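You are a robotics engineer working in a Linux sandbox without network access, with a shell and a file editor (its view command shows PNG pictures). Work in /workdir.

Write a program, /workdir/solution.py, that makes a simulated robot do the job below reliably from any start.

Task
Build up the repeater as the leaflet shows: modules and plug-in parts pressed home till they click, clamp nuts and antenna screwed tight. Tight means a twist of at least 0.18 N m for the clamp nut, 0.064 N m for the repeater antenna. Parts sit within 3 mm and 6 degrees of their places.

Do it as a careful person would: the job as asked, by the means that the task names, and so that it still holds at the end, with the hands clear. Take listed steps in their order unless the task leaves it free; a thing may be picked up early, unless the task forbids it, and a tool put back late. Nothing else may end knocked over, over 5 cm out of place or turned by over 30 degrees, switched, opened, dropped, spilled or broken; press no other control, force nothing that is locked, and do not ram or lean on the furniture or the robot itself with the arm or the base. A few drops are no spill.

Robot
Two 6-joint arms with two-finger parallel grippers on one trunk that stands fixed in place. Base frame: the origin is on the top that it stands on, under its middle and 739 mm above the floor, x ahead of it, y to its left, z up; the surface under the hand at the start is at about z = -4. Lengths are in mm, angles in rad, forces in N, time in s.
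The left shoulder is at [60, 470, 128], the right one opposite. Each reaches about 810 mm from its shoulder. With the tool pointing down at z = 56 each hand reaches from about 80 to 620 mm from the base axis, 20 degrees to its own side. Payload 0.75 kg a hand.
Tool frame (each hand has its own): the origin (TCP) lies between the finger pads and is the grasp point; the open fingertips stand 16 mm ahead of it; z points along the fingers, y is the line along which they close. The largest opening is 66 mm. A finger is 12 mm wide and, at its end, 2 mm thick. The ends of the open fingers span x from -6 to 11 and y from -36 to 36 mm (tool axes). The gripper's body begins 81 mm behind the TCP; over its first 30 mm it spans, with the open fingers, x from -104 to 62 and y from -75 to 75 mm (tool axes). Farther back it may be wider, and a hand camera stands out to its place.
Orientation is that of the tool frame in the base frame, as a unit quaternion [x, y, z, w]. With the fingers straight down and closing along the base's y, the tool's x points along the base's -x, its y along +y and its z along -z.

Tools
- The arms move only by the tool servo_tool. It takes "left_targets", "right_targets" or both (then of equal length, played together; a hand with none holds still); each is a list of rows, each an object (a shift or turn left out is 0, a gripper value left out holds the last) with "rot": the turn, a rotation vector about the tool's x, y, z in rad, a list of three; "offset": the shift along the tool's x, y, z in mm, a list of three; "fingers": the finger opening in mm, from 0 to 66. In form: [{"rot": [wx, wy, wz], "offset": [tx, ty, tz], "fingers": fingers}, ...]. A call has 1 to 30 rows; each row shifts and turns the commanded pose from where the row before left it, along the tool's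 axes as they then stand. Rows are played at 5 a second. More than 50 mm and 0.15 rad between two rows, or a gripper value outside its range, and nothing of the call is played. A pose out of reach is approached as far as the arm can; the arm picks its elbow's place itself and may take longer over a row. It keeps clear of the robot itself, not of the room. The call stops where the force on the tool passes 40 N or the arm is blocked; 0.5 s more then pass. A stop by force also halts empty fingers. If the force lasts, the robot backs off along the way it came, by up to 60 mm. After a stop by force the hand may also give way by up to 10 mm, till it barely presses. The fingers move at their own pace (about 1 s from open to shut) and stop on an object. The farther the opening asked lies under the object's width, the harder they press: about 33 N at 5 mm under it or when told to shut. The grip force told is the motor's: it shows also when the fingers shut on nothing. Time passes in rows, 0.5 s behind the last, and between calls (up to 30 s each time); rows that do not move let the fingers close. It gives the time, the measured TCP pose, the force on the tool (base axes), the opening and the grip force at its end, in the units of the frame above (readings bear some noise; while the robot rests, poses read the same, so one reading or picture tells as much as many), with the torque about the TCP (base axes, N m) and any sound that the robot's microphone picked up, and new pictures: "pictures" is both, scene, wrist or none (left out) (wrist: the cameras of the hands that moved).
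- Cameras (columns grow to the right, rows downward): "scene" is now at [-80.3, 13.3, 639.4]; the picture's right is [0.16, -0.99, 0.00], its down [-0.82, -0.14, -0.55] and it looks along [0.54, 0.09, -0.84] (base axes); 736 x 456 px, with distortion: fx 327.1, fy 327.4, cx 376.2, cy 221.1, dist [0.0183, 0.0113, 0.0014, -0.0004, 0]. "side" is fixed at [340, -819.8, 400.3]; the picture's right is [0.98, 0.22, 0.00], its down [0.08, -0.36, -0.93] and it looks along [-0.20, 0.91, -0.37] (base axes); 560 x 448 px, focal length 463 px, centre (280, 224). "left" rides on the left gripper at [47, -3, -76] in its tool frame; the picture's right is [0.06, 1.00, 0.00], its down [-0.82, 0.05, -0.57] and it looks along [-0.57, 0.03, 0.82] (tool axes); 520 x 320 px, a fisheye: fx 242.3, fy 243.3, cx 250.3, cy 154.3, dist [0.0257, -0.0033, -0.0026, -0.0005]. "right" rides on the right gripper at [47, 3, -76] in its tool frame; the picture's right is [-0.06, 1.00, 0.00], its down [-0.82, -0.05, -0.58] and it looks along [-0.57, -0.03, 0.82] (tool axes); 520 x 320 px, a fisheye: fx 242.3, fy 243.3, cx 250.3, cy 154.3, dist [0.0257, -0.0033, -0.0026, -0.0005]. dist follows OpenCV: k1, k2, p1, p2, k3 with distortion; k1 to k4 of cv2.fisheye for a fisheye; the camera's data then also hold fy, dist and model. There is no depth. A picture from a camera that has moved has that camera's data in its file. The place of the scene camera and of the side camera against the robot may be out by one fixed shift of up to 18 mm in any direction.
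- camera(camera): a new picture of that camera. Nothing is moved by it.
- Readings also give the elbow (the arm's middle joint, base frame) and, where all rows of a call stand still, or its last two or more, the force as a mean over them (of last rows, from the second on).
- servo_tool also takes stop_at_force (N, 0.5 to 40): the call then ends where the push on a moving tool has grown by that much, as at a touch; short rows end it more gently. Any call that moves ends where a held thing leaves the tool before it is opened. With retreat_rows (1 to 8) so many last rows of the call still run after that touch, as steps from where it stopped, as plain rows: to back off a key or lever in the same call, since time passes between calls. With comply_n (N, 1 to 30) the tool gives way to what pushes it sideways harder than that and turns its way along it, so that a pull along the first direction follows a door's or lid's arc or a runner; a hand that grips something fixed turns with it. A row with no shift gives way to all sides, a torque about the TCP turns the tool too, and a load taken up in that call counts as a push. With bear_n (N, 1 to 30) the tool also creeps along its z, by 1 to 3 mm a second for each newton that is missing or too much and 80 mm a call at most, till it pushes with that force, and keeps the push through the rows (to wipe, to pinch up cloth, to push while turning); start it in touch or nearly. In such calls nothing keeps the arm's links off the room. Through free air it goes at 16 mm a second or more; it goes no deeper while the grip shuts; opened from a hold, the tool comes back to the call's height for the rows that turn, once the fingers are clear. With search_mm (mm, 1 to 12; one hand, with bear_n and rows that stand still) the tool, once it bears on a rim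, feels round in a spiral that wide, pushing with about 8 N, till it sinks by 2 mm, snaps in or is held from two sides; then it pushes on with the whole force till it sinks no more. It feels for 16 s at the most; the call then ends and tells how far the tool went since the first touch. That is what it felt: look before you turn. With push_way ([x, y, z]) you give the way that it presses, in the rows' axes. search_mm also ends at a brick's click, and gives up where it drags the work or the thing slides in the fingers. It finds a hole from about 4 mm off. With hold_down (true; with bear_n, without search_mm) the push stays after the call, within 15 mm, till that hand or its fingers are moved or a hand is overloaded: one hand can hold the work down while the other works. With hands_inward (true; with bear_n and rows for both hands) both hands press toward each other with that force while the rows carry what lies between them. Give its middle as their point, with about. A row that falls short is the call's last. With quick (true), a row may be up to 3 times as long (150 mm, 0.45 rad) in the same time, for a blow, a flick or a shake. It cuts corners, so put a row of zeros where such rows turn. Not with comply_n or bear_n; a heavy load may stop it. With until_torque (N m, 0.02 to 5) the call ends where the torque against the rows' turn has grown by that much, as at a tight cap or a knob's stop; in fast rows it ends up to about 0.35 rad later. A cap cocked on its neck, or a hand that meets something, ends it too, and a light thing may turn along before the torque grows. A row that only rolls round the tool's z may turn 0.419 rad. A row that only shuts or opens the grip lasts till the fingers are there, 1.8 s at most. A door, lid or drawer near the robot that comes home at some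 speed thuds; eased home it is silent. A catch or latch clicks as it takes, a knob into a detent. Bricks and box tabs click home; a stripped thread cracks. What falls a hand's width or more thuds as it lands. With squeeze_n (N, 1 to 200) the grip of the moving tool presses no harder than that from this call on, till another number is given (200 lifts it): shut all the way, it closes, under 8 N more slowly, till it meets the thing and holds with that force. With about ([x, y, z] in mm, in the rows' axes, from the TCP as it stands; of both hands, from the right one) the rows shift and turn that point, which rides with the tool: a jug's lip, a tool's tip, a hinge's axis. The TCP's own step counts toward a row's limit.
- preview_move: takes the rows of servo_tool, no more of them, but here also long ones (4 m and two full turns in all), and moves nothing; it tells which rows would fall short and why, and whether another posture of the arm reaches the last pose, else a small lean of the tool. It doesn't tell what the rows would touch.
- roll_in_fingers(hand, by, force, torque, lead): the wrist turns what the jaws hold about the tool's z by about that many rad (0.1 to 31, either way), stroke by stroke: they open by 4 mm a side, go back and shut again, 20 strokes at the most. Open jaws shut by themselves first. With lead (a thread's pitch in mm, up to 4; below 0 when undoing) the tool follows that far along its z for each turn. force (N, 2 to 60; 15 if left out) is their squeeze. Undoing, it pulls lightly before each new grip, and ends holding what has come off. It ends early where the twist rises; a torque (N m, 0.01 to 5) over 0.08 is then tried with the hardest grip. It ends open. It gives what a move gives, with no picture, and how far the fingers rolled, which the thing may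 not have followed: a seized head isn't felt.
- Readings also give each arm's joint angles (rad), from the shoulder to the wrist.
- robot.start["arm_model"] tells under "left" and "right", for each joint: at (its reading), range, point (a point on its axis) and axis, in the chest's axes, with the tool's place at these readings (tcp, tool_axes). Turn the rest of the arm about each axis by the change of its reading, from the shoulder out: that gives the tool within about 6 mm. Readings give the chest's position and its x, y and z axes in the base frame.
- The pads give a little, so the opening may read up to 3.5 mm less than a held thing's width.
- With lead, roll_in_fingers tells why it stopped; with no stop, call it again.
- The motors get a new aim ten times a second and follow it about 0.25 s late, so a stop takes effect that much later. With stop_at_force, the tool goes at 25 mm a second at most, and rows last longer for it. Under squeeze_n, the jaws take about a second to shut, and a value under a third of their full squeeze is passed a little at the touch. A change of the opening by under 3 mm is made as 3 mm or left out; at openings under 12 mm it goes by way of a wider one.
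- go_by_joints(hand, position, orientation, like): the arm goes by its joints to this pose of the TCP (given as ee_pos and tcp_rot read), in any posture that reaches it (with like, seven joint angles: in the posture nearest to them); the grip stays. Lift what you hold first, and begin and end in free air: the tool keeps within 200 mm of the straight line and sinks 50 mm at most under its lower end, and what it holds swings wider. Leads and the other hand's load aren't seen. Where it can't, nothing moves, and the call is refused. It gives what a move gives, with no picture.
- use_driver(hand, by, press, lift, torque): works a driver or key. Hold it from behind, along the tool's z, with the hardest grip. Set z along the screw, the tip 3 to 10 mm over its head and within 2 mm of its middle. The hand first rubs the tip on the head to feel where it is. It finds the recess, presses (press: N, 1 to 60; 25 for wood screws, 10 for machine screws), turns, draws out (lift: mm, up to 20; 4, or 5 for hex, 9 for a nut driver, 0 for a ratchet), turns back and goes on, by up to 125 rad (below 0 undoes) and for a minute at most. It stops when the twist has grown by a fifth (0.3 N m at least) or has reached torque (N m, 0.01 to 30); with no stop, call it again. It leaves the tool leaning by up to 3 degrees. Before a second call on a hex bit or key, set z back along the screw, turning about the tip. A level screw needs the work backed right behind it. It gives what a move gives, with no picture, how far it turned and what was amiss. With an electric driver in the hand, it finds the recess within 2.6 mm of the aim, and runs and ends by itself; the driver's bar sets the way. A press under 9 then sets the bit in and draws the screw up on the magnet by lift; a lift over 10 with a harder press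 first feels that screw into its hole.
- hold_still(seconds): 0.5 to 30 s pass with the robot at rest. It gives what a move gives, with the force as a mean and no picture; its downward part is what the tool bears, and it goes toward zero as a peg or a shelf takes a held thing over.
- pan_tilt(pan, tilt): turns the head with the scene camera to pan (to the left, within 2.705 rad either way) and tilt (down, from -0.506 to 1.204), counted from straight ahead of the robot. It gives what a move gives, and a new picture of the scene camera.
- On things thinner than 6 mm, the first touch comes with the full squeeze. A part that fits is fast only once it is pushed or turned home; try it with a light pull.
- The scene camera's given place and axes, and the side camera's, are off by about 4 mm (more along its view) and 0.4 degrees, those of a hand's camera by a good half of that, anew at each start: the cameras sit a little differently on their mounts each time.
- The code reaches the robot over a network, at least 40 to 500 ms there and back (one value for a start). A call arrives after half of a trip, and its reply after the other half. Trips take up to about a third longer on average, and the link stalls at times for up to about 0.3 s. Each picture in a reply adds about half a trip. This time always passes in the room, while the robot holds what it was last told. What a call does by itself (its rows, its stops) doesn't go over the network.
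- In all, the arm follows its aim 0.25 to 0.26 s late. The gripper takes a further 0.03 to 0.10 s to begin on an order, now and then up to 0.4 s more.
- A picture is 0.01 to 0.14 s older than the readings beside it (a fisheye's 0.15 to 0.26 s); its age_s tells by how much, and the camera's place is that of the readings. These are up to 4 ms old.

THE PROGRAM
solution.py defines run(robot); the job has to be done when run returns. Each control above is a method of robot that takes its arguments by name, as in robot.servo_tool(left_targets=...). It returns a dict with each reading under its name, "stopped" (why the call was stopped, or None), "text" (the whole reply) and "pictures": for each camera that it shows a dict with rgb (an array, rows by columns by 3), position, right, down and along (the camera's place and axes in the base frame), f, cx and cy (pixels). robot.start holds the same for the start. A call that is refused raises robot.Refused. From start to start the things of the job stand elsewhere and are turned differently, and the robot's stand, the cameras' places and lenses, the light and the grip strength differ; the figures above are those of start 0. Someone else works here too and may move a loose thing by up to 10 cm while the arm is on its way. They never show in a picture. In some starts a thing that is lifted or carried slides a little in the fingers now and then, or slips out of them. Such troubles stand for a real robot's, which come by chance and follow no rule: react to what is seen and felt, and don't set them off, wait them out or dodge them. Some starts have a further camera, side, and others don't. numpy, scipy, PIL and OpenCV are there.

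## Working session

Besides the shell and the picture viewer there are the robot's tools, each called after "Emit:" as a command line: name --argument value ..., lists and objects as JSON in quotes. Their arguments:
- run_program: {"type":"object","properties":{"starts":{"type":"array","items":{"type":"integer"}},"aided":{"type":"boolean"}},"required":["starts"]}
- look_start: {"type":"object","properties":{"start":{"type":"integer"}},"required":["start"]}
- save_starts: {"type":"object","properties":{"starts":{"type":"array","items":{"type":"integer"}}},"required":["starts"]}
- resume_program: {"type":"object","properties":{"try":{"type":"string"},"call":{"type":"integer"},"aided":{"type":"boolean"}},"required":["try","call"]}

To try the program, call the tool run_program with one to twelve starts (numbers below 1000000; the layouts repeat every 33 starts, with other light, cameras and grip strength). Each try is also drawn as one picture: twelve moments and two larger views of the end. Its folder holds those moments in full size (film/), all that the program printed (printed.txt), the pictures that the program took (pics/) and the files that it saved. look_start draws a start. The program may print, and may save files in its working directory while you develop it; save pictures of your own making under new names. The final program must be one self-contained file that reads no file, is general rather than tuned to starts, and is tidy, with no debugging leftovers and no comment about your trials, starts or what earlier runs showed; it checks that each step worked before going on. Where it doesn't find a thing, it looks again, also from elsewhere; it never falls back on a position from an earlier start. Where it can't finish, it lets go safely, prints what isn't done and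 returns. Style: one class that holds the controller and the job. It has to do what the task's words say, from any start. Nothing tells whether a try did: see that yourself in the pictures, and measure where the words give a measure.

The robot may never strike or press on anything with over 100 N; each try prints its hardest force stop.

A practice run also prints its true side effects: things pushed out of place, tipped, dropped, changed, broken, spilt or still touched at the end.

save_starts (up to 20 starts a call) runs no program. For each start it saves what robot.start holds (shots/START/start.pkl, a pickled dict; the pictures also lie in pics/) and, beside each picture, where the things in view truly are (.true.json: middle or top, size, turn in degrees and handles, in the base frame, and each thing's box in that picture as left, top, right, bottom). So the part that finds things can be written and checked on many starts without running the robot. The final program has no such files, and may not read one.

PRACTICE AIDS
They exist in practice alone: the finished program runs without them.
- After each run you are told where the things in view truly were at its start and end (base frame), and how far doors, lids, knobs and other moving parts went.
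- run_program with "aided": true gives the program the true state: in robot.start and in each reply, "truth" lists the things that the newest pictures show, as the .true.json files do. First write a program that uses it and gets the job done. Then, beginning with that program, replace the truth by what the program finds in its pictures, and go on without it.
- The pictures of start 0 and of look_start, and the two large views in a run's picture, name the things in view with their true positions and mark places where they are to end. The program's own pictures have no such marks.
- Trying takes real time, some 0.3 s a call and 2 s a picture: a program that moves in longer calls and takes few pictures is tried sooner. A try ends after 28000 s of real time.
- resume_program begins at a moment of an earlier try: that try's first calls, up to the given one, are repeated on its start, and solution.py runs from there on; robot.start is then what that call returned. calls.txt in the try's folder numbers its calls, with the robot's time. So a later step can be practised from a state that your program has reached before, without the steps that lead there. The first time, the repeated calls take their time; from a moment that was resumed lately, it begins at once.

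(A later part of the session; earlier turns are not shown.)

```bash
cd /workdir && cat src/p0_head.py src/p1_geometry.py src/p2_arm.py src/p4_things.py src/p5_kit.py
```

```text
"""Builds up the repeater as its leaflet shows.

Every thing is found by fitting the edges of a model of it to the pictures.
The same fits calibrate the arms and tell how a part sits in the fingers.
Lengths are in mm, angles in rad, forces in N; poses are 4 x 4 matrices.
"""
import itertools
from types import SimpleNamespace as Record

import cv2
import numpy as np
from scipy import ndimage
from scipy.sparse import csgraph
from scipy.spatial.transform import Rotation


# ---------------------------------------------------------------- geometry

DEG = np.pi / 180
EX, EY, EZ = np.eye(3)


def unit(v):
    return v / (np.linalg.norm(v, axis=-1, keepdims=True) + 1e-12)


def dot(a, b):
    return (a * b).sum(-1)


def norm(v):
    return np.linalg.norm(v, axis=-1)


def wrap(angle, period=2 * np.pi):
    return (angle + period / 2) % period - period / 2


def shift(x=0.0, y=0.0, z=0.0):
    """A pose, or an array of them, that is shifted and not turned."""
    pose = np.zeros(np.broadcast(x, y, z).shape + (4, 4)) + np.eye(4)
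    pose[..., 0, 3], pose[..., 1, 3], pose[..., 2, 3] = x, y, z
    return pose


def turn(axis, angle):
    """A pose, or an array of them, that is turned about the axis "x", "y" or "z"."""
    i, j = {"x": (1, 2), "y": (2, 0), "z": (0, 1)}[axis]
    pose = np.zeros(np.shape(angle) + (4, 4)) + np.eye(4)
    pose[..., i, i] = pose[..., j, j] = np.cos(angle)
    pose[..., j, i], pose[..., i, j] = np.sin(angle), -np.sin(angle)
    return pose


def pose_of(position, axes):
    pose = np.eye(4)
    pose[:3, :3], pose[:3, 3] = axes, position
    return pose


def inverse(pose):
    return np.linalg.inv(pose)


def motion(step):
    """The pose for a shift and a rotation vector, six numbers in all."""
    return pose_of(step[:3], cv2.Rodrigues(np.array(step[3:6], float))[0])


def step_of(pose):
    """The inverse of motion()."""
    return np.r_[pose[:3, 3], Rotation.from_matrix(pose[:3, :3]).as_rotvec()]


def nudged(pose, step):
    """The pose shifted and turned about its own origin, in the outer axes."""
    return pose_of(pose[:3, 3] + step[:3], motion(step)[:3, :3] @ pose[:3, :3])


def difference(pose, origin):
    """The step for which nudged(origin, step) is the pose."""
    return step_of(pose_of(pose[:3, 3] - origin[:3, 3], pose[:3, :3] @ origin[:3, :3].T))


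def between(start, end, stride, swing=0.1):
    """Poses on the straight way from one pose to another, without the first."""
    step = difference(end, start)
    count = int(max(norm(step[:3]) / stride, norm(step[3:]) / swing)) + 1
    return np.array([nudged(start, step * (k + 1) / count) for k in range(count)])


def place(pose, points):
    """Points of a frame, or of each of an array of frames, in the outer frame."""
    offset = pose[..., :3, 3] if np.ndim(points) == 1 else pose[..., None, :3, 3]
    return np.asarray(points) @ np.swapaxes(pose[..., :3, :3], -1, -2) + offset


def heading(vector):
    return np.arctan2(vector[..., 1], vector[..., 0])

# ---------------------------------------------------------------- the arms

SHOULDERS = {"left": np.array([60, 470, 128.0]), "right": np.array([60, -470, 128.0])}
HANDS = list(SHOULDERS)
ELBOW_OFFSET, UPPER_ARM, FOREARM, HAND_LENGTH = 59.55, 300.0, 300.0, 199.75
JOINTS_LOW = np.array([-2.2, -1.5, 0.42, -2.95, 0.3, -2.97])
JOINTS_HIGH = np.array([2.2, 1.17, 2.85, 2.95, 2.15, 2.97])
# With the elbow straighter than this, the hand may truly be far from where it is read.
STRETCHED = 0.7
PARKED = np.array([0, -0.85, 1.9, 0, 1.7, 0])
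STIFFNESS = np.array([100, 245, 335, 91, 205, 20]) * 1e3
# A joint trails its aim by this much, and by a share of its sag.
FRICTION, FRICTION_SHARE = np.array([2.2, 3.3, 3.2, 1.5, 2.7, 2.5]) * 1e-3, 0.53


def arm_frames(hand, joints):
    """The poses of the upper arm, the forearm and the tool."""
    q = np.moveaxis(joints, -1, 0)
    upper = shift(*SHOULDERS[hand]) @ turn("z", q[0]) @ turn("y", q[1])
    fore = upper @ shift(ELBOW_OFFSET, 0, UPPER_ARM) @ turn("y", q[2] - np.pi / 2)
    wrist = fore @ shift(FOREARM) @ turn("x", q[3]) @ turn("y", q[4]) @ turn("x", q[5])
    return upper, fore, wrist @ shift(HAND_LENGTH) @ turn("y", np.pi / 2)


def tool_at(hand, joints):
    return arm_frames(hand, joints)[2]


def joints_for(hand, pose):
    """The joint angles for tool poses; the elbow is out of its range where they are too far."""
    axes = (pose @ turn("y", -np.pi / 2))[..., :3, :3]
    wrist = pose[..., :3, 3] - HAND_LENGTH * axes[..., 0] - SHOULDERS[hand]
    out, up, span, link = norm(wrist[..., :2]), wrist[..., 2], norm(wrist), np.hypot(ELBOW_OFFSET, UPPER_ARM)
    lean = np.arctan2(out, up) - np.arccos(np.clip((link ** 2 + span ** 2 - FOREARM ** 2) / (2 * link * span), -1, 1))
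    bend = np.arctan2(out - link * np.sin(lean), up - link * np.cos(lean)) % (2 * np.pi)
    shoulder = lean - np.arctan2(ELBOW_OFFSET, UPPER_ARM)
    m = (turn("y", np.pi / 2 - bend) @ turn("z", -heading(wrist)))[..., :3, :3] @ axes
    return np.stack([heading(wrist), shoulder, bend - shoulder, np.arctan2(m[..., 1, 0], -m[..., 2, 0]),
                     np.arccos(np.clip(m[..., 0, 0], -1, 1)), np.arctan2(m[..., 0, 1], m[..., 0, 2])], -1)


def leaned(hand, pose):
    """The tool pose, leaned about the fingertips as little as brings it well within reach."""
    pivot = shift(*place(pose, FINGER_TIP)) @ turn("z", heading(pose[:3, 3] - SHOULDERS[hand]))
    poses = pivot @ turn("y", -np.arange(0, 0.4, 0.004)) @ inverse(pivot) @ pose
    return poses[np.argmax(joints_for(hand, poses)[:, 2] > STRETCHED)]


def sag_of(hand, joints, push):
    """How far the soft joints give under the arm's weight, while the fingertips push down with a force."""
    _, fore, tool = arm_frames(hand, joints + 1e-5 * np.eye(7, 6))
    energy = 12.2 * fore[:, 2, 3] + 2660 * fore[:, 2, 0] + 580 * tool[:, 2, 2] - push * place(tool, FINGER_TIP)[:, 2]
    return (energy[6] - energy[:6]) / 1e-5 / STIFFNESS


def joint_room(joints):
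    """How far the joint that is nearest to the end of its range is from it."""
    return np.minimum(joints - JOINTS_LOW, JOINTS_HIGH - joints).min(-1)


def stretch(joints):
    return np.maximum(STRETCHED - joints[..., 2], 0)


def rows_for(change):
    """How many rows a change of the joint angles takes."""
    change = abs(change)
    return np.maximum.reduce([change.sum(-1) / 0.19, change.max(-1) / 0.11, change[..., :3].sum(-1) / 0.09])


def joint_path(start, end):
    """Joint angles from start to end, without the first, in steps that make one row each."""
    return np.linspace(start, end, int(rows_for(end - start)) + 2)[1:]


# Cross-sections of a finger: z, least x, greatest x, and its inner and outer face beyond the opening.
FINGER = np.array([(-75, -25, 24, 7, 21), (-50, -25, 28, 6.5, 21), (-40, -21.5, 23, 5.5, 20),
                   (-14, -12, 16.5, 3, 13), (16.4, -1.1, 8.6, 0, 2.3)])
HAND_CAMERA = np.array([47, 0, -76])
FINGER_TIP, PAD = np.array([3.75, 0, 16.4]), np.array([3.5, 0, 11])
# Balls (x, y, z, radius) that hold the gripper's body, its cameras and the forearm, with room to spare.
HAND_BALLS = np.array([(x, y, -97, 24) for x in (-12, 12) for y in (-64, -32, 0, 32, 64)]
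                      + [(50, 0, -89, 20), (-84, -10, -112, 34), (-84, 10, -112, 34), (-40, -22, -122, 30),
                         (-40, 22, -122, 30), (0, 0, -135, 42), (0, 0, -168, 42), (0, 0, -200, 45)])
FOREARM_BALLS = np.array([(x, 0, 0, 48) for x in range(0, 280, 45)])


def finger_corners(width, levels):
    """The corners of both fingers' cross-sections, by finger, level and corner."""
    low, high, inner, outer = (np.interp(levels, FINGER[:, 0], FINGER[:, k]) for k in range(1, 5))
    return np.array([[np.c_[x, side * (width / 2 + y), levels] for x in (low, high) for y in (inner, outer)]
                     for side in (-1, 1)]).swapaxes(1, 2)


def finger_balls(width):
    corners = finger_corners(width, np.array([16.4, 12, 7, 1, -6, -14, -22, -31, -40, -50, -62, -75]))
    points = np.concatenate([corners, corners[:, :, 1::2].mean(2, keepdims=True)], 2).reshape(-1, 3)
    return np.c_[points, (16.4 - points[:, 2]) * 0.04]


def balls_at(pose, balls):
    centres = place(pose, balls[:, :3])
    return np.concatenate([centres, 0 * centres[..., :1] + balls[:, 3:]], -1)


def clearance(balls, bodies, cap=30.0):
    """For each set of balls its least distance, up to the cap, from the (model, pose) bodies."""
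    flat = balls.reshape(-1, 4)
    gaps = np.full(len(flat), cap)
    if not len(flat):
        return np.zeros(balls.shape[:-2])
    low, high = (flat[:, :3] - flat[:, 3:] - cap).T.copy(), (flat[:, :3] + flat[:, 3:] + cap).T.copy()
    least, most = low.min(1), high.max(1)
    for shape, pose in bodies:
        for box in shape.boxes:
            middle, half = place(pose, (box[0] + box[1]) / 2), (box[1] - box[0]) / 2
            reach = abs(pose[:3, :3]) @ half
            if (least > middle + reach).any() or (most < middle - reach).any():
                continue
            near = np.flatnonzero(low[2] < middle[2] + reach[2])
            for k in (0, 1):
                near = near[(low[k, near] < middle[k] + reach[k]) & (high[k, near] > middle[k] - reach[k])]
            out = abs((flat[near, :3] - middle) @ pose[:3, :3]) - half
            gaps[near] = np.minimum(gaps[near], norm(np.maximum(out, 0)) + np.minimum(out.max(1), 0) - flat[near, 3])
    return gaps.reshape(balls.shape[:-1]).min(-1)

# ---------------------------------------------------------------- the bench and the kit
# The bench's frame and the chassis's lie on the table under the chassis: x to the right, y to the rear.

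def at(x, y, z):
    return np.array([x, y, z], float)


BAYS = {"red": -78, "blue": -26, "green": 26, "yellow": 78}
BAY_FLOOR, CHASSIS_TOP, MODULE_TOP, STUD_TOP = 12.0, 40.0, 72.0, 88.3
POST_X, POST_Y, BAR_REST = 116.0, 46.0, 12.0
SOCKET = at(117.8, -50.1, 50.5)
TRAY_AT = at(300, 10, 18)


def chassis_model():
    pieces = [solid((-136, y - 7, 0), (136, y + 7, CHASSIS_TOP - 0.6)) for y in (-68.5, 67.5)]
    ribs = np.r_[-136, np.add.outer(list(BAYS.values()), (-16.8, 16.8)).ravel(), 136]
    pieces += [solid((a, -75, 0), (b, 75, CHASSIS_TOP - 0.6)) for a, b in ribs.reshape(-1, 2)]
    for paint, x in BAYS.items():
        pieces += [oblong(at(x, -0.9, CHASSIS_TOP - 0.5), 33.7, 122.1, "dark"), oblong(at(x, 0, 13), 8.5, 60.5, "light"),
                   oblong(at(x, -75.6, 32.5), 32.4, 9.1, paint, up=EZ)]
    for x in (-POST_X, POST_X):
        pieces += [disc(at(x, POST_Y, MODULE_TOP + 0.3), 14.1, "light"),
                   solid((x - 6, POST_Y - 6, 0), (x + 6, POST_Y + 6, MODULE_TOP)),
                   solid((x - 2.3, POST_Y - 2.3, 0), (x + 2.3, POST_Y + 2.3, STUD_TOP))]
    return model(*pieces, disc(SOCKET, 18.2, "light"), solid(SOCKET - (8, 8, 12), SOCKET + (8, 8, 0)),
                 solid(SOCKET - (2.5, 2.5, 0), SOCKET + (2.5, 2.5, 9)), solid((-136, -75, 0), (136, 75, BAY_FLOOR - 0.5)))


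def tray_model():
    pieces = [oblong(TRAY_AT, 240, 209.8, "light"), solid(TRAY_AT - (120, 105, 18), TRAY_AT + (120, 105, 0))]
    pieces += [disc(TRAY_AT + (x + dx, -80.1, 0), 6.7, "dark") for x in (-90, -30, 30) for dx in (-17, 17)]
    pieces += [oblong(TRAY_AT + (x, -27, 0), 14.1, 7, "dark") for x in (-90, -30, 30, 90)]
    return model(*pieces, *(oblong(TRAY_AT + (x, 26, 0), 22.2, 5, "dark") for x in (-90, -30)))


def fingers_model(width):
    """The edges of the fingers that their own camera sees against what lies behind."""
    edges = []
    for ends in ([(14.84, 15, -14), (8.58, 2.53, 16.37)], [(8.58, 0, 16.37), (-1.09, 0, 16.38)],
                 [(-1.09, 0, 16.38), (-17.57, 4.48, -30)]):
        ends = np.array(ends) + width / 2 * EY
        edges += [strokes(*pair, 0 * EX, 0 * EX, "dark", spacing=1.5) for pair in (ends, ends[::-1] * (1, -1, 1))]
    return Record(edges=np.vstack(edges), screens=[])


CHASSIS, TRAY = chassis_model(), tray_model()
BAR_PAD = model(solid((-88, -16, -BAR_REST), (88, 16, -1)))
TABLE = model(solid((-1500, -1500, -100), (1500, 1500, 0)))
ROOM = model(solid((-800, -900, 0), (-600, 500, 900)), solid((-800, 362, 0), (1500, 600, 900)))
OTHER_KIT = model(solid((485, -48, 0), (730, 92, 22)), solid((485, -85, 15), (730, 115, 50)),
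                  solid((640, -90, 0), (730, 110, 90)), solid((715, -150, 0), (1400, 400, 330)))
LEAFLET = model(solid((-215, 0, -120), (215, 300, 0)))
LEAFLET_AT = shift(0, 152, 0) @ turn("x", 56 * DEG)
STAND = model(solid((-50, -50, 0), (50, 50, 60)), solid((-25, -58, 0), (25, 58, 45)), solid((-58, -25, 0), (58, 25, 45)),
              solid((-200, -30, 0), (28, 30, 200)), solid((-250, -60, 200), (0, 60, 720)),
              *(solid((-200, y - 106, -20), (60, y + 106, 80)) for y in (-470, 470)))
ARM_BASE = model(*(solid((-x, -y, -20), (x, y, z)) for x, y, z in ((104, 43, 80), (43, 104, 80), (58, 24, 200), (24, 58, 200))))
ARM_BASES = [(ARM_BASE, shift(*shoulder[:2]) @ turn("z", angle)) for shoulder in SHOULDERS.values() for angle in (0, np.pi / 4)]


def pinches(frame, width, points, angles, depths, final=True, cost=0.0):
    """Grasps that close along a frame's y, come from its z turned by an angle, and reach a depth past a point.

    Each row holds the tool's pose in the part's frame, the width, a cost and whether the part can be
    seated from it. Earlier points and depths are preferred.
    """
    rows = []
    for (i, point), angle, (k, depth), flip in itertools.product(enumerate(points), angles, enumerate(depths), (0, np.pi)):
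        pose = shift(*point) @ frame @ turn("y", np.pi + angle * DEG) @ turn("z", flip) @ shift(*(depth * EZ - FINGER_TIP))
        rows.append(np.r_[pose.ravel(), width, cost + 0.35 * i + 0.3 * k, final])
    return np.array(rows)


def fits_hand(shape, rows):
    """Which grasps keep the hand off the part, and the fingertips too when it stands off."""
    poses, body = rows[:, :16].reshape(-1, 4, 4), [(shape, np.eye(4))]
    return ((clearance(balls_at(poses, HAND_BALLS), body) > 8)
            & (clearance(balls_at(poses, finger_balls(rows[0, 16] + 4)), body) > 1)
            & (clearance(balls_at(poses @ shift(z=-STANDOFF), finger_balls(0)), body) > 6))


STANDOFF = 48.0
ACROSS_X, ACROSS_Y, ACROSS_Z = turn("z", np.pi / 2), np.eye(4), turn("x", np.pi / 2)
UPRIGHT, UPSIDE_DOWN = np.eye(4), turn("x", np.pi)
ON_BACK, ON_FRONT = turn("x", -np.pi / 2), turn("x", np.pi / 2)
ON_LEFT, ON_RIGHT = turn("y", -np.pi / 2), turn("y", np.pi / 2)


# By kind: how proud of its seat a part stands till it is made fast, how far it may tilt there,
# and from which side, in its own frame, a camera best sees how it lies.
KINDS = {"module": (11, 0.06, (1, 1.3, 1)), "bar": (2, 0.05, (0.3, 0.5, 1)), "nut": (6, 0.15, (0.4, 0.4, 1)),
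         "link": (2, 0.2, (0.5, 1, 0.5)), "fuse": (4.5, 0.4, (0.5, 1, 0.5)), "crystal": (2, 0.25, (0.5, 1, 0.5)),
         "knob": (2, 0.2, (0.5, 0.5, 1)), "key": (4, 0.15, (0.5, 1, 0.7)), "antenna": (3.5, 0.1, (1, 1, 1))}
FLAT_PLUGS = ("link", "fuse", "crystal", "key")
PLUGS = (*FLAT_PLUGS, "knob")


def part_of(name, kind, paint, shape, seat, depth, grasps, rests, turns, spots=()):
    """A part of the kit: its seat in the chassis's frame, how deep it goes in, and in how many turns it looks alike."""
    low, high = np.min(shape.boxes, (0, 1)), np.max(shape.boxes, (0, 1))
    corners = np.array(list(itertools.product(*zip(low, high))))
    skin = np.array(list(itertools.product(*(np.linspace(a, b, int((b - a) / 16) + 2) for a, b in zip(low, high)))))
    middle, grasps = (low + high) / 2, np.vstack([rows[fits_hand(shape, rows)] for rows in grasps])
    slant = np.arccos(unit(place(grasps[:, :16].reshape(-1, 4, 4), HAND_CAMERA))[:, 2]) / DEG
    views = 0.04 * np.maximum(abs(slant - 34) - 16, 0) + 5 * (slant > 55)
    proud, tilt, side = KINDS[kind]
    return Record(
        proud=proud, tilt=tilt, sides=np.array(list(itertools.product((-1, 1), repeat=3))) * side,
        lift=75.0 if kind == "module" else 40.0,
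        name=name, kind=kind, paint=paint, model=shape, seat=shift(*seat), depth=depth, spots=np.reshape(spots, (-1, 7)),
        middle=middle, size=high - low, top=high[2], balls=np.c_[skin, np.zeros(len(skin))],
        rests=[shift(z=-place(rest, corners - middle)[:, 2].min()) @ rest @ shift(*-middle) for rest in rests],
        twins=turn("z", np.arange(turns) * 2 * np.pi / turns),
        grasps=Record(poses=grasps[:, :16].reshape(-1, 4, 4), widths=grasps[:, 16], costs=grasps[:, 17],
                      final=grasps[:, 18] > 0, views=views),
        tints=[paint], stands=[], holder=None, pose=None, trace=None, seated=False, ruled_out=[])


def module(name, paint, slot):
    body = block(32, 119.3, 2.5, 59.9, paint, 0.9)
    body.edges = body.edges[body.edges[:, 8] > -0.5]
    at_foot = body.edges[:, 11] < -0.5
    body.edges[at_foot, 9:12] = -body.edges[at_foot, 6:9]
    body.boxes = solid((-16, -60, 0), (16, 60, 60)).boxes
    pieces = [body, oblong(at(0, 32.7, 60), 24.8, 6.3, "dark"), oblong(at(0, -60, 46.1), 29.8, 9.3, "light", up=EZ)]
    pieces += [disc(at(x, -60, z), 4, "light", EZ) for x in (-11, 11) for z in (34.1, 55)]
    pieces += [oblong(at(16 * side, 0, 30), 70.2, 30.3, "light", side * EY, EZ) for side in (-1, 1)]
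    pieces += [disc(at(x, LINK_Y, 60), 5.3, "dark") for x in (-9, 9) if abs(BAYS[paint] + x) < 80]
    pieces += [oblong(at(0, FRONT_Y, 60), *slot, "dark"),
               rod(4.3, (60, 70), "light", y=REAR_Y) if paint == "green" else oblong(at(0, REAR_Y, 60), *slot, "dark")]
    spots = [(x, 60 * side, z, 0, side, 0, side) for x in (-8, -4, 0, 4, 8) for z in (44, 48) for side in (-1, 1)]
    spots += [(x, y, 30 + 30 * side, 0, 0, side, side) for x in (-8, 8) for y in (-38, -25, 0, 25, 42) for side in (-1, 1)]
    grasps = [pinches(ACROSS_X, 32, [(0, 0, 42), (0, -18, 42), (0, 18, 42)], range(-180, 180, 10), [3]),
              pinches(ACROSS_Z, 60, [(0, -4, 30), (0, -30, 30), (0, 34, 30)], range(0, 360, 10), [3, -4], final=False)]
    return part_of(name, "module", paint, model(*pieces), (BAYS[paint], -0.3, BAY_FLOOR), 25.3, grasps,
                   [ON_LEFT, ON_RIGHT, UPRIGHT, UPSIDE_DOWN, ON_BACK, ON_FRONT], 1, spots)


def plug(name, kind, paint, shape, x, y, body, depth):
    """A flat plug-in part; its frame lies under the middle of its body."""
    width, thickness, height = body
    span = height if kind == "link" else height + depth
    grasps = [pinches(ACROSS_X, width, [(0, 0, height - d) for d in (11, 8.5, 6)], np.arange(-135, 136, 7.5), [4, 2, 0]),
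              pinches(ACROSS_Y, thickness, [(0, 0, height - 12)], range(-60, 61, 15), [0], cost=0.3),
              pinches(ACROSS_Z, span, [(0, 0, height - span / 2)], range(0, 360, 15), [3, 1], final=False, cost=1.5)]
    part = part_of(name, kind, paint, shape, (x, y, MODULE_TOP), depth, grasps, [ON_BACK, ON_LEFT, UPSIDE_DOWN], 2)
    part.rests, part.stands = part.rests[:1], part.rests[1:] + [UPRIGHT]
    return part


def on_faces(thickness, z, width, height, paint):
    """Print or trim on both faces of a flat part."""
    return [oblong(at(0, side * thickness / 2, z), width, height, paint, -side * EX, EZ) for side in (-1, 1)]


def link(name, paint, x):
    shape = model(weighted(block(43.8, 11.7, 0, 19.8, paint, 2.3), 0.5 if paint == "dark" else 1),
                  *(weighted(rod(4.2, (-9.7, 0), "gold", x), 1.5) for x in (-17, 17)),
                  *on_faces(12.1, 11, 20, 6.4, "dark" if paint == "light" else "light"))
    return plug(name, "link", paint, shape, x, LINK_Y, (44, 12, 20), 10)


def fuse(name, y):
    shape = model(block(25.8, 9, 0, 19.9, "beige", 1), block(20.3, 3.7, -8, 1.5, "light", 1.5))
    return plug(name, "fuse", "beige", shape, BAYS["red"], y, (26, 9, 20), 8)


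def crystal(name, paint, bay, y):
    shape = model(block(19.5, 10.3, -0.5, 23.4, paint, 2.5), *on_faces(11.4, 1, 20.7, 2.9, "light"),
                  block(12, 5.7, -8.4, 1, "gold", 1.5), solid((-10, -5.5, 0), (10, 5.5, 2)))
    return plug(name, "crystal", paint, shape, BAYS[bay], y, (20, 11, 24), 8)


def plan_key():
    shape = model(block(18, 9.2, 0, 34.2, "red", 2.5), block(12, 5.7, -8.4, 1, "gold", 1.5))
    part = plug("plan key", "key", "red", shape, BAYS["green"], FRONT_Y, (18, 9, 34), 8)
    part.holder = TRAY_AT + (90, -80, 0)
    return part


def knob():
    grasps = [pinches(ACROSS_X, 20, [(0, 0, 9)], np.arange(-180, 180, 7.5), [4, 1])]
    return part_of("squelch knob", "knob", "dark", model(rod(19.1, (0, 17), "dark")), (BAYS["green"], REAR_Y, MODULE_TOP), 10,
                   grasps, [UPRIGHT, UPSIDE_DOWN, ON_BACK], 24)


def nut(name, x):
    shape = model(disc(at(0, 0, 14), 24.9, "any"), disc(at(0, 0, 14), 6, "dark"), disc(at(0, 0, 4), 24.9, "any", -EY),
                  disc(at(0, 0, 0), 13, "any", -EY), disc(at(0, 0, 0), 6, "dark", -EY),
                  solid((-12.5, -12.5, 4), (12.5, 12.5, 14)), solid((-6, -6, 0), (6, 6, 4)))
    grasps = [pinches(ACROSS_X, 25, [(0, 0, 9)], np.arange(-180, 180, 7.5), [3.5, 2, 0])]
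    part = part_of(name, "nut", "light", shape, (x, POST_Y, MODULE_TOP + 10), STUD_TOP - MODULE_TOP - 10, grasps,
                   [UPRIGHT, UPSIDE_DOWN, ON_BACK, turn("x", 0.75), turn("x", -0.75)], 24)
    part.rests, part.stands = part.rests[:3], part.rests[3:]
    # Bare metal is light only where it mirrors a lamp.
    part.tints.append("warm")
    return part


def antenna():
    shape = model(rod((15.8, 15, 12.5, 11.7), (0, 24, 38, 84), "dark"))
    grasps = [pinches(ACROSS_X, 12, [(0, 0, 60), (0, 0, 45)], range(-75, 76, 15), [3])]
    part = part_of("antenna", "antenna", "dark", shape, SOCKET, 3.5, grasps, [ON_BACK], 24)
    part.stands = [shift(z=-12), *shift(z=-12) @ turn("z", np.arange(0, 360, 60) * DEG) @ turn("x", 0.11)]
    part.holder = TRAY_AT + (90, 80, 0)
    return part


def clamp_bar():
    shape = model(oblong(at(0, 0, 10), 255.5, 15.4, "light"), solid((-128, -8, 0), (128, 8, 10)),
                  *(disc(at(x, 0, 10), 6.6, "dark") for x in (-POST_X, POST_X)))
    grasps = [pinches(ACROSS_Y, 16, [(0, 0, 5), (-15, 0, 5), (15, 0, 5)], range(-30, 31, 10), [2.5, 1])]
    return part_of("clamp bar", "bar", "light", shape, (0, POST_Y, MODULE_TOP), STUD_TOP - MODULE_TOP, grasps, [UPRIGHT], 2)


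LINK_Y, FRONT_Y, REAR_Y = -48, -16, 14


def kit():
    """The parts in the leaflet's order."""
    return [module("power module", "red", (21.4, 4.5)), module("receiver module", "blue", (12.7, 6.1)),
            module("control module", "green", (12.7, 6.1)), module("transmitter module", "yellow", (12.7, 6.1)),
            clamp_bar(), nut("left clamp nut", -POST_X), nut("right clamp nut", POST_X),
            link("orange link", "orange", -52), link("white link", "light", 0), link("black link", "dark", 52),
            fuse("rear fuse", REAR_Y), fuse("front fuse", FRONT_Y),
            crystal("teal crystal", "teal", "blue", REAR_Y), crystal("purple crystal", "purple", "blue", FRONT_Y),
            crystal("brown crystal", "brown", "yellow", REAR_Y), crystal("pink crystal", "pink", "yellow", FRONT_Y),
            knob(), plan_key(), antenna()]
```

```bash
cd /workdir && cat src/p5b_find.py src/p6b_search.py
```

```text
RESTING, LEANING = np.array([3, 3, 0.9, 0.01, 0.01, 0.08]), np.array([3, 3, 5, 0.2, 0.2, 0.1])
GRID = 4.0


def glance(view, shape, pose, reach, hiders=(), plane=(EX, EY)):
    """Slides a model in a plane by up to the reach; gives the best agreement with the picture, and its pose."""
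    line = outline(sight_of(view, shape, pose, hiders=hiders))
    if len(line.pixels) < 8:
        return 0.0, pose
    pitch = 2.0 / np.median(norm(line.flow[:, 0, :3]))
    steps = np.arange(-int(reach / pitch), int(reach / pitch) + 1) * pitch
    slides = np.stack(np.meshgrid(steps, steps), -1).reshape(-1, 2) @ plane
    skip = 1 + len(line.pixels) // 90
    scores = agreement(view, line, np.tensordot(slides @ view.pose[:3, :3], line.flow[::skip, :, :3], (1, 2)), skip)
    return scores.max() / (line.weights.sum() + 3) * line.unhidden ** 0.5, shift(*slides[scores.argmax()]) @ pose


def markings(views, part, pose, hiders):
    """How well the painted and the bare spots bear out a module's front and its top, each from -1 to 1."""
    points, normals = place(pose, part.spots[:, :3]), part.spots[:, 3:6] @ pose[:3, :3].T
    votes, counts, bare, axes = 0, 1, chroma((100, 96, 88)), abs(part.spots[:, 4:6])
    for view in views:
        pixels, eye = pixels_of(view, points), view.pose[:3, 3]
        seen = (dot(unit(eye - points), normals) > 0.25) & lookup(view.clear, pixels) & unhidden(eye, points, hiders)
        strength = ((chroma(sample(view.rgb, pixels[None])[0]) - bare) / (chroma(PAINTS[part.paint]) - bare)).real
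        votes += seen * np.clip((strength - 0.23) / 0.14, -1, 1) * part.spots[:, 6] @ axes
        counts += seen @ axes
    return votes / counts


def plainness(views, part, pose):
    """How well the ends of a nut or knob bear out a pose, from -1 to 1: the top is plain, the underside is not."""
    nutlike, votes = part.kind == "nut", [0.0]
    radii, levels, limit = (np.arange(4.8, 10.6, 0.4), (4, 14), 0.05) if nutlike else (np.arange(-6, 7, 3), (0, 17), 0.65)
    spokes = np.outer(np.exp(np.arange(32) * np.pi / 16 * 1j), radii)
    for view in views:
        facing = unit(place(inverse(pose), view.pose[:3, 3]) - part.middle)[2]
        points = place(pose, np.dstack([spokes.real, spokes.imag, np.full(spokes.shape, levels[int(facing > 0)])]))
        level = np.log(sample(view.rgb, pixels_of(view, points)).reshape(8, 4, -1, 3).mean((1, 3)) + 8)
        ripple = np.median((level[:, 4:] + level[:, :-4] - 2 * level[:, 2:-2]).max(1))
        if abs(facing) > 0.55:
            votes.append(np.sign(facing) * np.clip(2 - 2 * ripple / limit, -1, 0.3 if nutlike and abs(facing) > 0.95 else 0.8))
    return max(votes, key=abs)


def credit(view, part, pose, hiders):
    """How far a fit is to be believed: less where the paint doesn't keep to its outline or much is hidden."""
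    line = outline(sight_of(view, part.model, pose, hiders=hiders))
    own = np.isin(line.paints, [PAINT_NAMES.index(part.paint), PAINT_NAMES.index("any")])
    if not own.any():
        return 0.55 * line.unhidden
    inset = np.clip(2.5 * norm(line.flow[own, :1, :3]), 1.5, 4) * line.normals[own]
    found = chroma(sample(view.rgb, line.pixels[own] + np.array([-inset, inset])))
    if PAINTS[part.paint] is None:
        return min(1, 0.3 + np.mean(abs(found[0]) < 0.085)) * line.unhidden ** 0.6
    ratio = found / chroma(PAINTS[part.paint])
    within, beyond = np.mean((abs(np.angle(ratio)) < 0.2) & (abs(ratio) > [[0.35], [0.6]]) & (abs(ratio) < 1.45), 1)
    return min(1, 0.3 + 1.4 * within) * min(1, 1.1 - beyond) * line.unhidden ** 0.2


def refit(views, part, pose, spread, hiders=(), tries=2):
    """The part's pose near a guess; the spread is that of shifts of its middle and of turns about it."""
    middle, back = pose @ shift(*part.middle), shift(*-part.middle)

    def sights_at(x):
        errors = shift(*np.r_[x[6:], 0, 0, 0].reshape(-1, 3).T)
        return [sight_of(view, part.model, nudged(middle, x) @ back, error @ view.pose, hiders)
                for view, error in zip(views, errors)]

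    root = np.eye(3 + 3 * len(views))
    root[:6, :6] = np.diag(spread) if np.ndim(spread) == 1 else spread
    result = fit(sights_at, root, tries)
    result.pose = nudged(middle, result.x) @ back
    return result


def best_of(views, part, poses, reach, spread, hiders=(), plane=(EX, EY), unlikely=lambda pose: 0):
    """Fits from the few poses that look likeliest at a glance at the last view."""
    guesses = sorted((glance(views[-1], part.model, pose, reach, hiders, plane) for pose in poses),
                     key=lambda guess: unlikely(guess[1]) - guess[0])
    return [refit(views, part, pose, spread, hiders, 0) for _, pose in guesses[:3 + len(poses) // 15]]


def unsound(part, pose, supports):
    """Whether the part can't rest so: sunk in the bench, on its pins on the table, or with nothing near under it."""
    skin, middle = place(pose, part.balls[:, :3]), place(pose, part.middle)
    under, lowest = np.r_[middle + (skin - middle) * 0.9, [middle]], skin[:, 2].min()
    borne = lowest - on_top(under, supports)[:, 2] < 6 + BAR_REST * (part.kind == "bar")
    low, high = part.model.boxes[0]
    core = balls_at(pose, np.array(list(itertools.product(*zip(low + 3.5, high - 3.5), [0]))))
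    on_pins = part.kind in FLAT_PLUGS and pose[2, 2] > 0.8
    sunk = any((shape is TABLE and lowest < frame[2, 3] + (9 if on_pins else -3))
               or ((shape is CHASSIS or shape is TRAY) and clearance(core, [(shape, frame)]) < -1) for shape, frame in supports)
    return sunk or not (borne[-1] or (borne[:-1] & borne[-2::-1]).any())


def on_end(part, pose):
    return abs(pose[2, part.size.argmax()]) > 0.8


def propped(part, pose):
    """Poses in which the part leans on something with one of its four sides."""
    pivot = shift(*part.middle)
    poses = np.array([pose @ pivot @ turn("xyz"[axis], angle) @ inverse(pivot)
                      for axis in np.argsort(abs(pose[2, :3]))[:2] for angle in (-0.55, 0.55)])
    levels = place(np.r_[[pose], poses], part.balls[:, :3])[..., 2].min(1)
    return shift(z=0.8 * (levels[0] - levels[1:])) @ poses


def recognise(views, part, feet, reach, hiders=(), guesses=()):
    """The likeliest way for the part to rest near one of some points on its supports, or near a guess.

    The result's belief tells how well the pictures bear it out, and sure whether they tell its ends apart.
    """
    flips, poses = {"module": "xyz", "nut": "x", "knob": "x"}.get(part.kind, ""), []
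    step = np.clip(0.045 * norm(views[-1].pose[:3, 3] - feet[0]) / part.size.max(), 0.05, 0.3)
    for foot, rest in itertools.product(feet, part.rests[::1 + (part.kind in ("module", "knob"))] + part.stands):
        turns = max(len(part.twins) if abs(rest[2, 2]) > 0.9 else 1, 2 if flips else 1)
        poses += list(shift(*foot) @ turn("z", np.arange(0, 6.28 / turns, step)) @ rest)

    def unlikely(pose):
        return 0.15 * (part.holder is None and max(pose[2, :3] @ rest[2, :3] for rest in part.rests) < 0.7)

    def merit(result):
        result.belief = result.share * max(credit(view, part, result.pose, hiders) for view in views)
        result.belief *= 0.5 if unsound(part, result.pose, hiders) else min(0.3 + result.sought.sum() / 13, 1)
        return result.belief * result.sought.sum() / (result.sought.sum() + 4) - unlikely(result.pose)

    def ends(result):
        if part.kind == "module":
            return markings(views, part, result.pose, hiders)
        return np.full(2, plainness(views, part, result.pose))

    best = max(best_of(views, part, poses, reach, RESTING, hiders, unlikely=unlikely), key=merit)
    best = max(best, *(refit(views, part, pose, RESTING, hiders) for pose in (*guesses, best.pose)), key=merit)
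    if 0.4 * (not guesses) < best.belief < 0.8:
        poses = [*guesses, best.pose, *(propped(part, best.pose) if guesses else ())]
        leaning = max((refit(views, part, pose, LEANING, hiders, 3) for pose in poses), key=merit)
        best = leaning if leaning.belief > best.belief + 0.12 else best
    if flips:
        pivot = shift(z=min(part.middle[2], 30))
        results = [best] + [refit(views, part, best.pose @ pivot @ turn(axis, np.pi) @ inverse(pivot), RESTING, hiders, 1)
                            for axis in flips]
        best = max(results, key=lambda result: merit(result) + 0.15 * ends(result).sum())
    best.sure = ((not flips or ends(best).min() > 0.45)
                 and (len(views) > 1 or not (unlikely(best.pose) or on_end(part, best.pose))))
    return best


def on_top(points, supports):
    """The points, raised or lowered to the highest of the (model, pose) supports at each."""
    level = np.full(points.shape[:-1], -np.inf)
    for shape, pose in supports:
        own, flat = place(inverse(pose), points), np.argsort(abs(pose[2, :3]))[:2]
        for box in shape.boxes:
            over = ((own[..., flat] > box[0, flat]) & (own[..., flat] < box[1, flat])).all(-1)
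            level[over] = np.maximum(level[over], place(pose, box)[:, 2].max())
    return np.concatenate([points[..., :2], level[..., None]], -1)


def lies_on(upper, lower):
    """Whether one part lies higher than another and reaches over it."""
    def overlaps(part, other):
        core = place(part.pose, part.middle + 0.75 * (part.balls[:, :3] - part.middle))
        return np.isfinite(on_top(core, [(other.model, other.pose)])[:, 2]).any()

    return (place(upper.pose, upper.middle)[2] > place(lower.pose, lower.middle)[2] + 2
            and (overlaps(upper, lower) or overlaps(lower, upper)))


def drape(view, ground, hiders):
    """The view's colours on a grid of points, and how much each of them counts."""
    points = place(inverse(view.pose), ground)
    pixels = project(view, points)
    seen = lookup(view.clear, pixels) & (points[..., 2] > 0)
    seen[seen] = unhidden(view.pose[:3, 3], ground[seen], hiders)
    steepness = (view.pose[2, 3] - ground[..., 2]) / norm(points)
    return sample(view.rgb, pixels), np.float32(seen * np.maximum(steepness - 0.3, 0) * (300 / norm(points)) ** 2)


def paint_map(drapes, ground, paint):
    """How much each point of the grid stands out in the paint from its surroundings at the same height."""
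    total, tiers = 0, np.rint(ground[..., 2] - ground[..., 2].min())
    gain = np.where((tiers == TRAY_AT[2]) & (paint == "light"), 4, 1)
    plain = PAINTS[paint] is None or paint in ("beige", "brown")
    for colours, weights in drapes:
        level = np.float32(likeness(colours, paint))
        for tier, limit in itertools.product(np.unique(tiers), (np.inf, 1, 0.5) if plain else ()):
            some = np.float32((tiers == tier) & (weights > 0) & (abs(level) < limit))
            level -= (tiers == tier) * cv2.blur(level * some, (31, 31)) / (cv2.blur(some, (31, 31)) + 1e-4)
        greyness = np.clip(1.8 - 14 * abs(chroma(colours)), 0, 1) if PAINTS[paint] is None else 1
        total += weights * greyness * np.clip(gain * level, 0, 1.5)
    return total / (sum(weights for _, weights in drapes) + 0.01)


def blobs(image, part, count):
    """The cells of a paint map in which the part's footprint stands out most; thin, longer streaks don't count."""
    width, length = np.sort(part.size)[1:] / 2 / GRID
    x, y = np.mgrid[(slice(-int(length) - 4, int(length) + 5),) * 2]
    yaws = np.arange(0, np.pi, min(0.2, 0.6 * width / length))[:, None, None]
    along, across = abs(x * np.cos(yaws) + y * np.sin(yaws)), abs(y * np.cos(yaws) - x * np.sin(yaws))
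    if part.kind != "module":
        image = image - np.max([cv2.morphologyEx(image, cv2.MORPH_OPEN, np.uint8(line))
                                for line in (along < length + 3.5) & (across < 0.5)], 0)
    score = np.zeros_like(image)
    for out in np.maximum(along - length, across - width):
        inner, ring = out < 0, (out > 1) & (out < 4)
        score = np.maximum(score, cv2.filter2D(image, -1, inner / inner.sum() - 0.8 * ring / ring.sum()))
    peaks = np.argwhere((score == ndimage.maximum_filter(score, int(width + length) + 1)) & (score > 0.06))
    return peaks[np.argsort(-score[tuple(peaks.T)])[:count]]


def find_grip(view, part, tool, grips, expected):
    """How a part sits in the fingers, and whether it has left the grips that it had so far."""
    def merit(result):
        return result.found.sum() / (result.sought.sum() + 8)

    spread = np.kron(np.eye(2), tool[:3, :3]) * [1.5, 0.6, 1.5, 0.012, 0.02, 0.012]
    stays, grip = max(((refit([view], part, tool @ grip, spread), grip) for grip in grips),
                      key=lambda pair: merit(pair[0]) - 0.004 * pair[0].strain ** 2)
    if stays.share > expected - 0.08 and stays.strain < 2.5:
        return stays, False
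    x, z, angle = (a.ravel() for a in np.meshgrid(range(-18, 19, 6), range(-12, 25, 6), np.arange(-24, 25, 8) * DEG))
    pivot = tool @ shift(*PAD)
    poses = pivot @ shift(x, 0, z) @ turn("y", angle) @ shift(*-PAD) @ grip
    poses = poses[(abs(place(inverse(poses), pivot[:3, 3]) - part.middle) < part.size / 2 + 7).all(1)]

    def unlikely(pose):
        step = step_of(inverse(pivot) @ pose @ inverse(grip) @ shift(*PAD))
        return (0.015 if part.kind == "bar" else 0.004) * norm(step[:3]) + (1.2 if part.kind == "knob" else 0.4) * norm(step[3:])

    loose = spread * [2, 1, 2, 1, 2.5, 1]
    slid = best_of([view], part, poses, 3.5, loose, plane=tool[:3, :3:2].T, unlikely=unlikely)
    best = max(stays, *slid, key=lambda result: merit(result) - unlikely(result.pose) + 0.03 * (result is stays))
    if part.kind in FLAT_PLUGS:
        reverse = refit([view], part, best.pose @ shift(z=part.top) @ turn("y", np.pi), loose)
        best = reverse if merit(reverse) > merit(best) + 0.15 else best
    return best, True


def plumbed(view, part, pose, known):
    """The pose, moved along the line of sight to where the part is if it has at most slid down from a known pose."""
    middle = place(pose, part.middle)
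    sight, step = unit(middle - view.pose[:3, 3]), place(known, part.middle) - middle
    weighed = sight * (1, 1, 2 if norm(np.cross(sight, step)) < 2.2 else 0.03)
    return shift(*sight * (weighed @ step) / (weighed @ sight)) @ pose

    # ------------------------------------------------------------ finding the parts

    def supports(self, part):
        """The wide things that the part may rest on, as (model, pose) pairs."""
        return [(TABLE, self.bench()), *self.hiders()[:2], *self.pads] + [
            (other.model, other.pose) for other in self.parts[:4] if other.pose is not None and other is not part]

    def feet(self, part, point):
        """Points near this one at each height at which the part may rest there."""
        around = point + max(0.4 * np.median(part.size), 12) * np.array([0 * EX, EX, -EX, EY, -EY])
        levels = on_top(around, self.supports(part))[:, 2]
        if part.kind == "bar":
            return [at(*point[:2], z) for z in np.unique([levels.max(), *self.bench()[2, 3] + (0, BAR_REST)])]
        stacked = np.maximum(levels, on_top(around, self.hiders(part))[:, 2])
        return [at(*point[:2], z) for z in np.unique([*levels, stacked[0], stacked.max()])]

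    def survey(self):
        """Looks the whole bench over with the head's camera and the hands', each time from other sides."""
        self.park()
        self.command("pan_tilt", pan=0.1, tilt=1.1)
        scene, again = self.last_view("scene"), self.state[BENCH_PLACE].any()
        if again:
            self.register(scene)
        elif not self.find_bench(scene):
            raise RuntimeError("the chassis and the tray are not seen")
        views = []
        for hand, outlooks in OUTLOOKS.items():
            for x, y, bearing in outlooks + again * self.dice.uniform(-50, 50, np.shape(outlooks)):
                views.append(self.look_at([hand], place(self.bench(), at(x, y, 10)), 300, bearing=bearing * DEG))
        for view in filter(None, views):
            view.pose = self.camera_of(view, self.state)
        return [scene, *filter(None, views)]

    def search(self, parts, views):
        """Gives each of these parts the pose that the views bear out best, or else only a trace of where it may be."""
        lasts = {part.name: [] if part.pose is None else [part.pose] for part in parts}
        for part in parts:
            part.pose = None
        x, y = np.meshgrid(np.arange(-600, 720, GRID), np.arange(-420, 360, GRID))
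        ground = on_top(place(self.bench(), np.dstack([x, y, 0 * x])), self.supports(parts[0]))
        parts = sorted(parts, key=lambda part: (part.size.max() < 100, part.holder is None, PAINTS[part.paint] is None,
                                                -part.size.max()))
        for height, group in itertools.groupby(parts, lambda part: 22 if part.size.max() > 100 else 8):
            drapes = [drape(view, ground + height * EZ, self.bodies()[1:]) for view in views]
            for part in group:
                hints = [place(pose, part.middle) for pose in lasts[part.name]]
                hints += [] if part.holder is None else [place(self.tray(), part.holder)]
                hints = [np.unravel_index(norm((ground - point)[..., :2]).argmin(), x.shape) for point in hints]
                others = [(other.model, other.pose) for other in self.parts if other.pose is not None
                          and (PAINTS[part.paint] is None or other.paint == part.paint)]
                image = sum(paint_map(drapes, ground, tint) for tint in part.tints)
                cells = [(i, j) for i, j in (*hints, *blobs(image, part, 24))
                         if all(norm(ground[i, j, :2] - point[:2]) > 22 for point in part.ruled_out)
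                         and clearance(np.r_[ground[i, j] + height * EZ, 0][None], others) > 2]
                best, part.trace = 0.4, shift(*ground[cells[0]]) @ part.rests[0] if cells else None
                for (rank, (i, j)), choice in itertools.product(enumerate(cells), range(min(len(views), 2))):
                    if best > 0.84 - 0.005 * rank:
                        break
                    view = views[np.argsort([-weights[i - 2:i + 3, j - 2:j + 3].sum() for _, weights in drapes])[choice]]
                    result = recognise([view], part, self.feet(part, ground[i, j]), 1.3 * height, self.hiders(part),
                                       lasts[part.name] if (i, j) in hints[:1] else ())
                    merit = result.belief - 0.005 * rank + 0.2 * ((i, j) in hints and result.belief > 0.55)
                    if merit > best:
                        best, part.pose = merit + 0.04, result.pose
                for view in views:
                    view.slopes.clear()

    def take_stock(self):
        """Finds the bench, the parts and the pad that the clamp bar lies on."""
        self.search(self.parts, self.survey())
        for part in self.parts:
            if part.kind == "bar" and part.pose is not None:
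                pose = shift(*part.pose[:2, 3], self.bench()[2, 3] + BAR_REST) @ turn("z", heading(part.pose[:2, 0]))
                self.pads = [(BAR_PAD, pose)]

    def inspect(self, part, views):
        """Looks closely at a part, from more sides till it is clear how it lies; gives the belief in that, if any."""
        looks, sides = [], []
        standing = self.chassis() @ part.seat @ shift(z=part.proud)
        for count in range(5):
            point = place(part.pose, part.middle)
            toward = unit(min((shoulder - point for shoulder in SHOULDERS.values()), key=norm)) - 1.3 * sum(sides)
            aslant = max(unit(part.sides @ part.pose[:3, :3].T), key=lambda side: side[:2] @ toward[:2] - 9 * (side[2] < 0.2))
            sides.append(aslant if count or on_end(part, part.pose) else EZ)
            view = self.look_at(HANDS, point, 125 + part.size.max() / 2, sides[-1], without=part)
            if view is None:
                break
            looks.append(view)
            guesses = [pose for pose in (part.pose, standing) if norm(place(pose, part.middle) - point) < 30]
            result = recognise(looks[-3:], part, self.feet(part, point), 14, self.hiders(part), guesses)
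            if result.belief < min(0.36 + 0.1 * count, 0.54):
                break
            part.pose = result.pose
            if result.belief > (0.56 if count else 0.78) and (result.sure or self.in_seat(part)):
                self.check_neighbours(part, view)
                return result.belief
        views += looks[-1:]
        return 0.0

    def check_neighbours(self, part, view):
        """Brings the poses of the other loose parts in a close view up to date."""
        for other in self.parts:
            if other is part or other.seated or other.pose is None or norm((other.pose - view.pose)[:3, 3]) > 260:
                continue
            last, result = other.pose, refit([view], other, other.pose, RESTING * 1.5, self.hiders(other))
            if result.sought[0] > 20 and result.share > 0.55:
                other.pose = result.pose
            elif result.sought[0] > 20 and result.share < 0.3:
                self.search([other], [view])
                if other.pose is None or norm((other.pose - last)[:3, 3]) > 130:
                    other.pose = last

    def locate(self, part):
        """Finds a part: where it was last, else nearby, else anywhere on the bench.

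        Much on the bench is grey, so a weak find of a grey part counts only if there is no better one.
        """
        views, last, finds = [], part.pose, [(0.0, None)]

        def confirmed():
            point, belief = place(part.pose, part.middle), self.inspect(part, views)
            if belief and (belief > 0.68 or PAINTS[part.paint] or self.in_seat(part)):
                part.ruled_out.clear()
                return True
            part.ruled_out.append(point)
            finds.append((belief, part.pose))
            return False

        def found(tries):
            for _ in range(tries * bool(views)):
                self.search([part], views)
                if part.pose is None or confirmed():
                    return part.pose is not None
            return False

        if last is not None:
            if confirmed():
                return
            if not finds[-1][0]:
                part.ruled_out.pop()
            point = on_top(place(last, part.middle[None]), self.supports(part))[0]
            views += filter(None, [self.look_at(HANDS, point, 260, bearing=bearing) for bearing in (-1.6, 1.6)])
            if found(2):
                return
        views = self.survey()
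        if found(2):
            return
        self.search([other for other in self.parts if not other.seated], views)
        if not found(3):
            part.ruled_out = part.ruled_out[2:] if part.pose is not None else []
            _, part.pose = max(finds, key=lambda find: find[0])
            if part.pose is None:
                raise RuntimeError("it is not seen")
```

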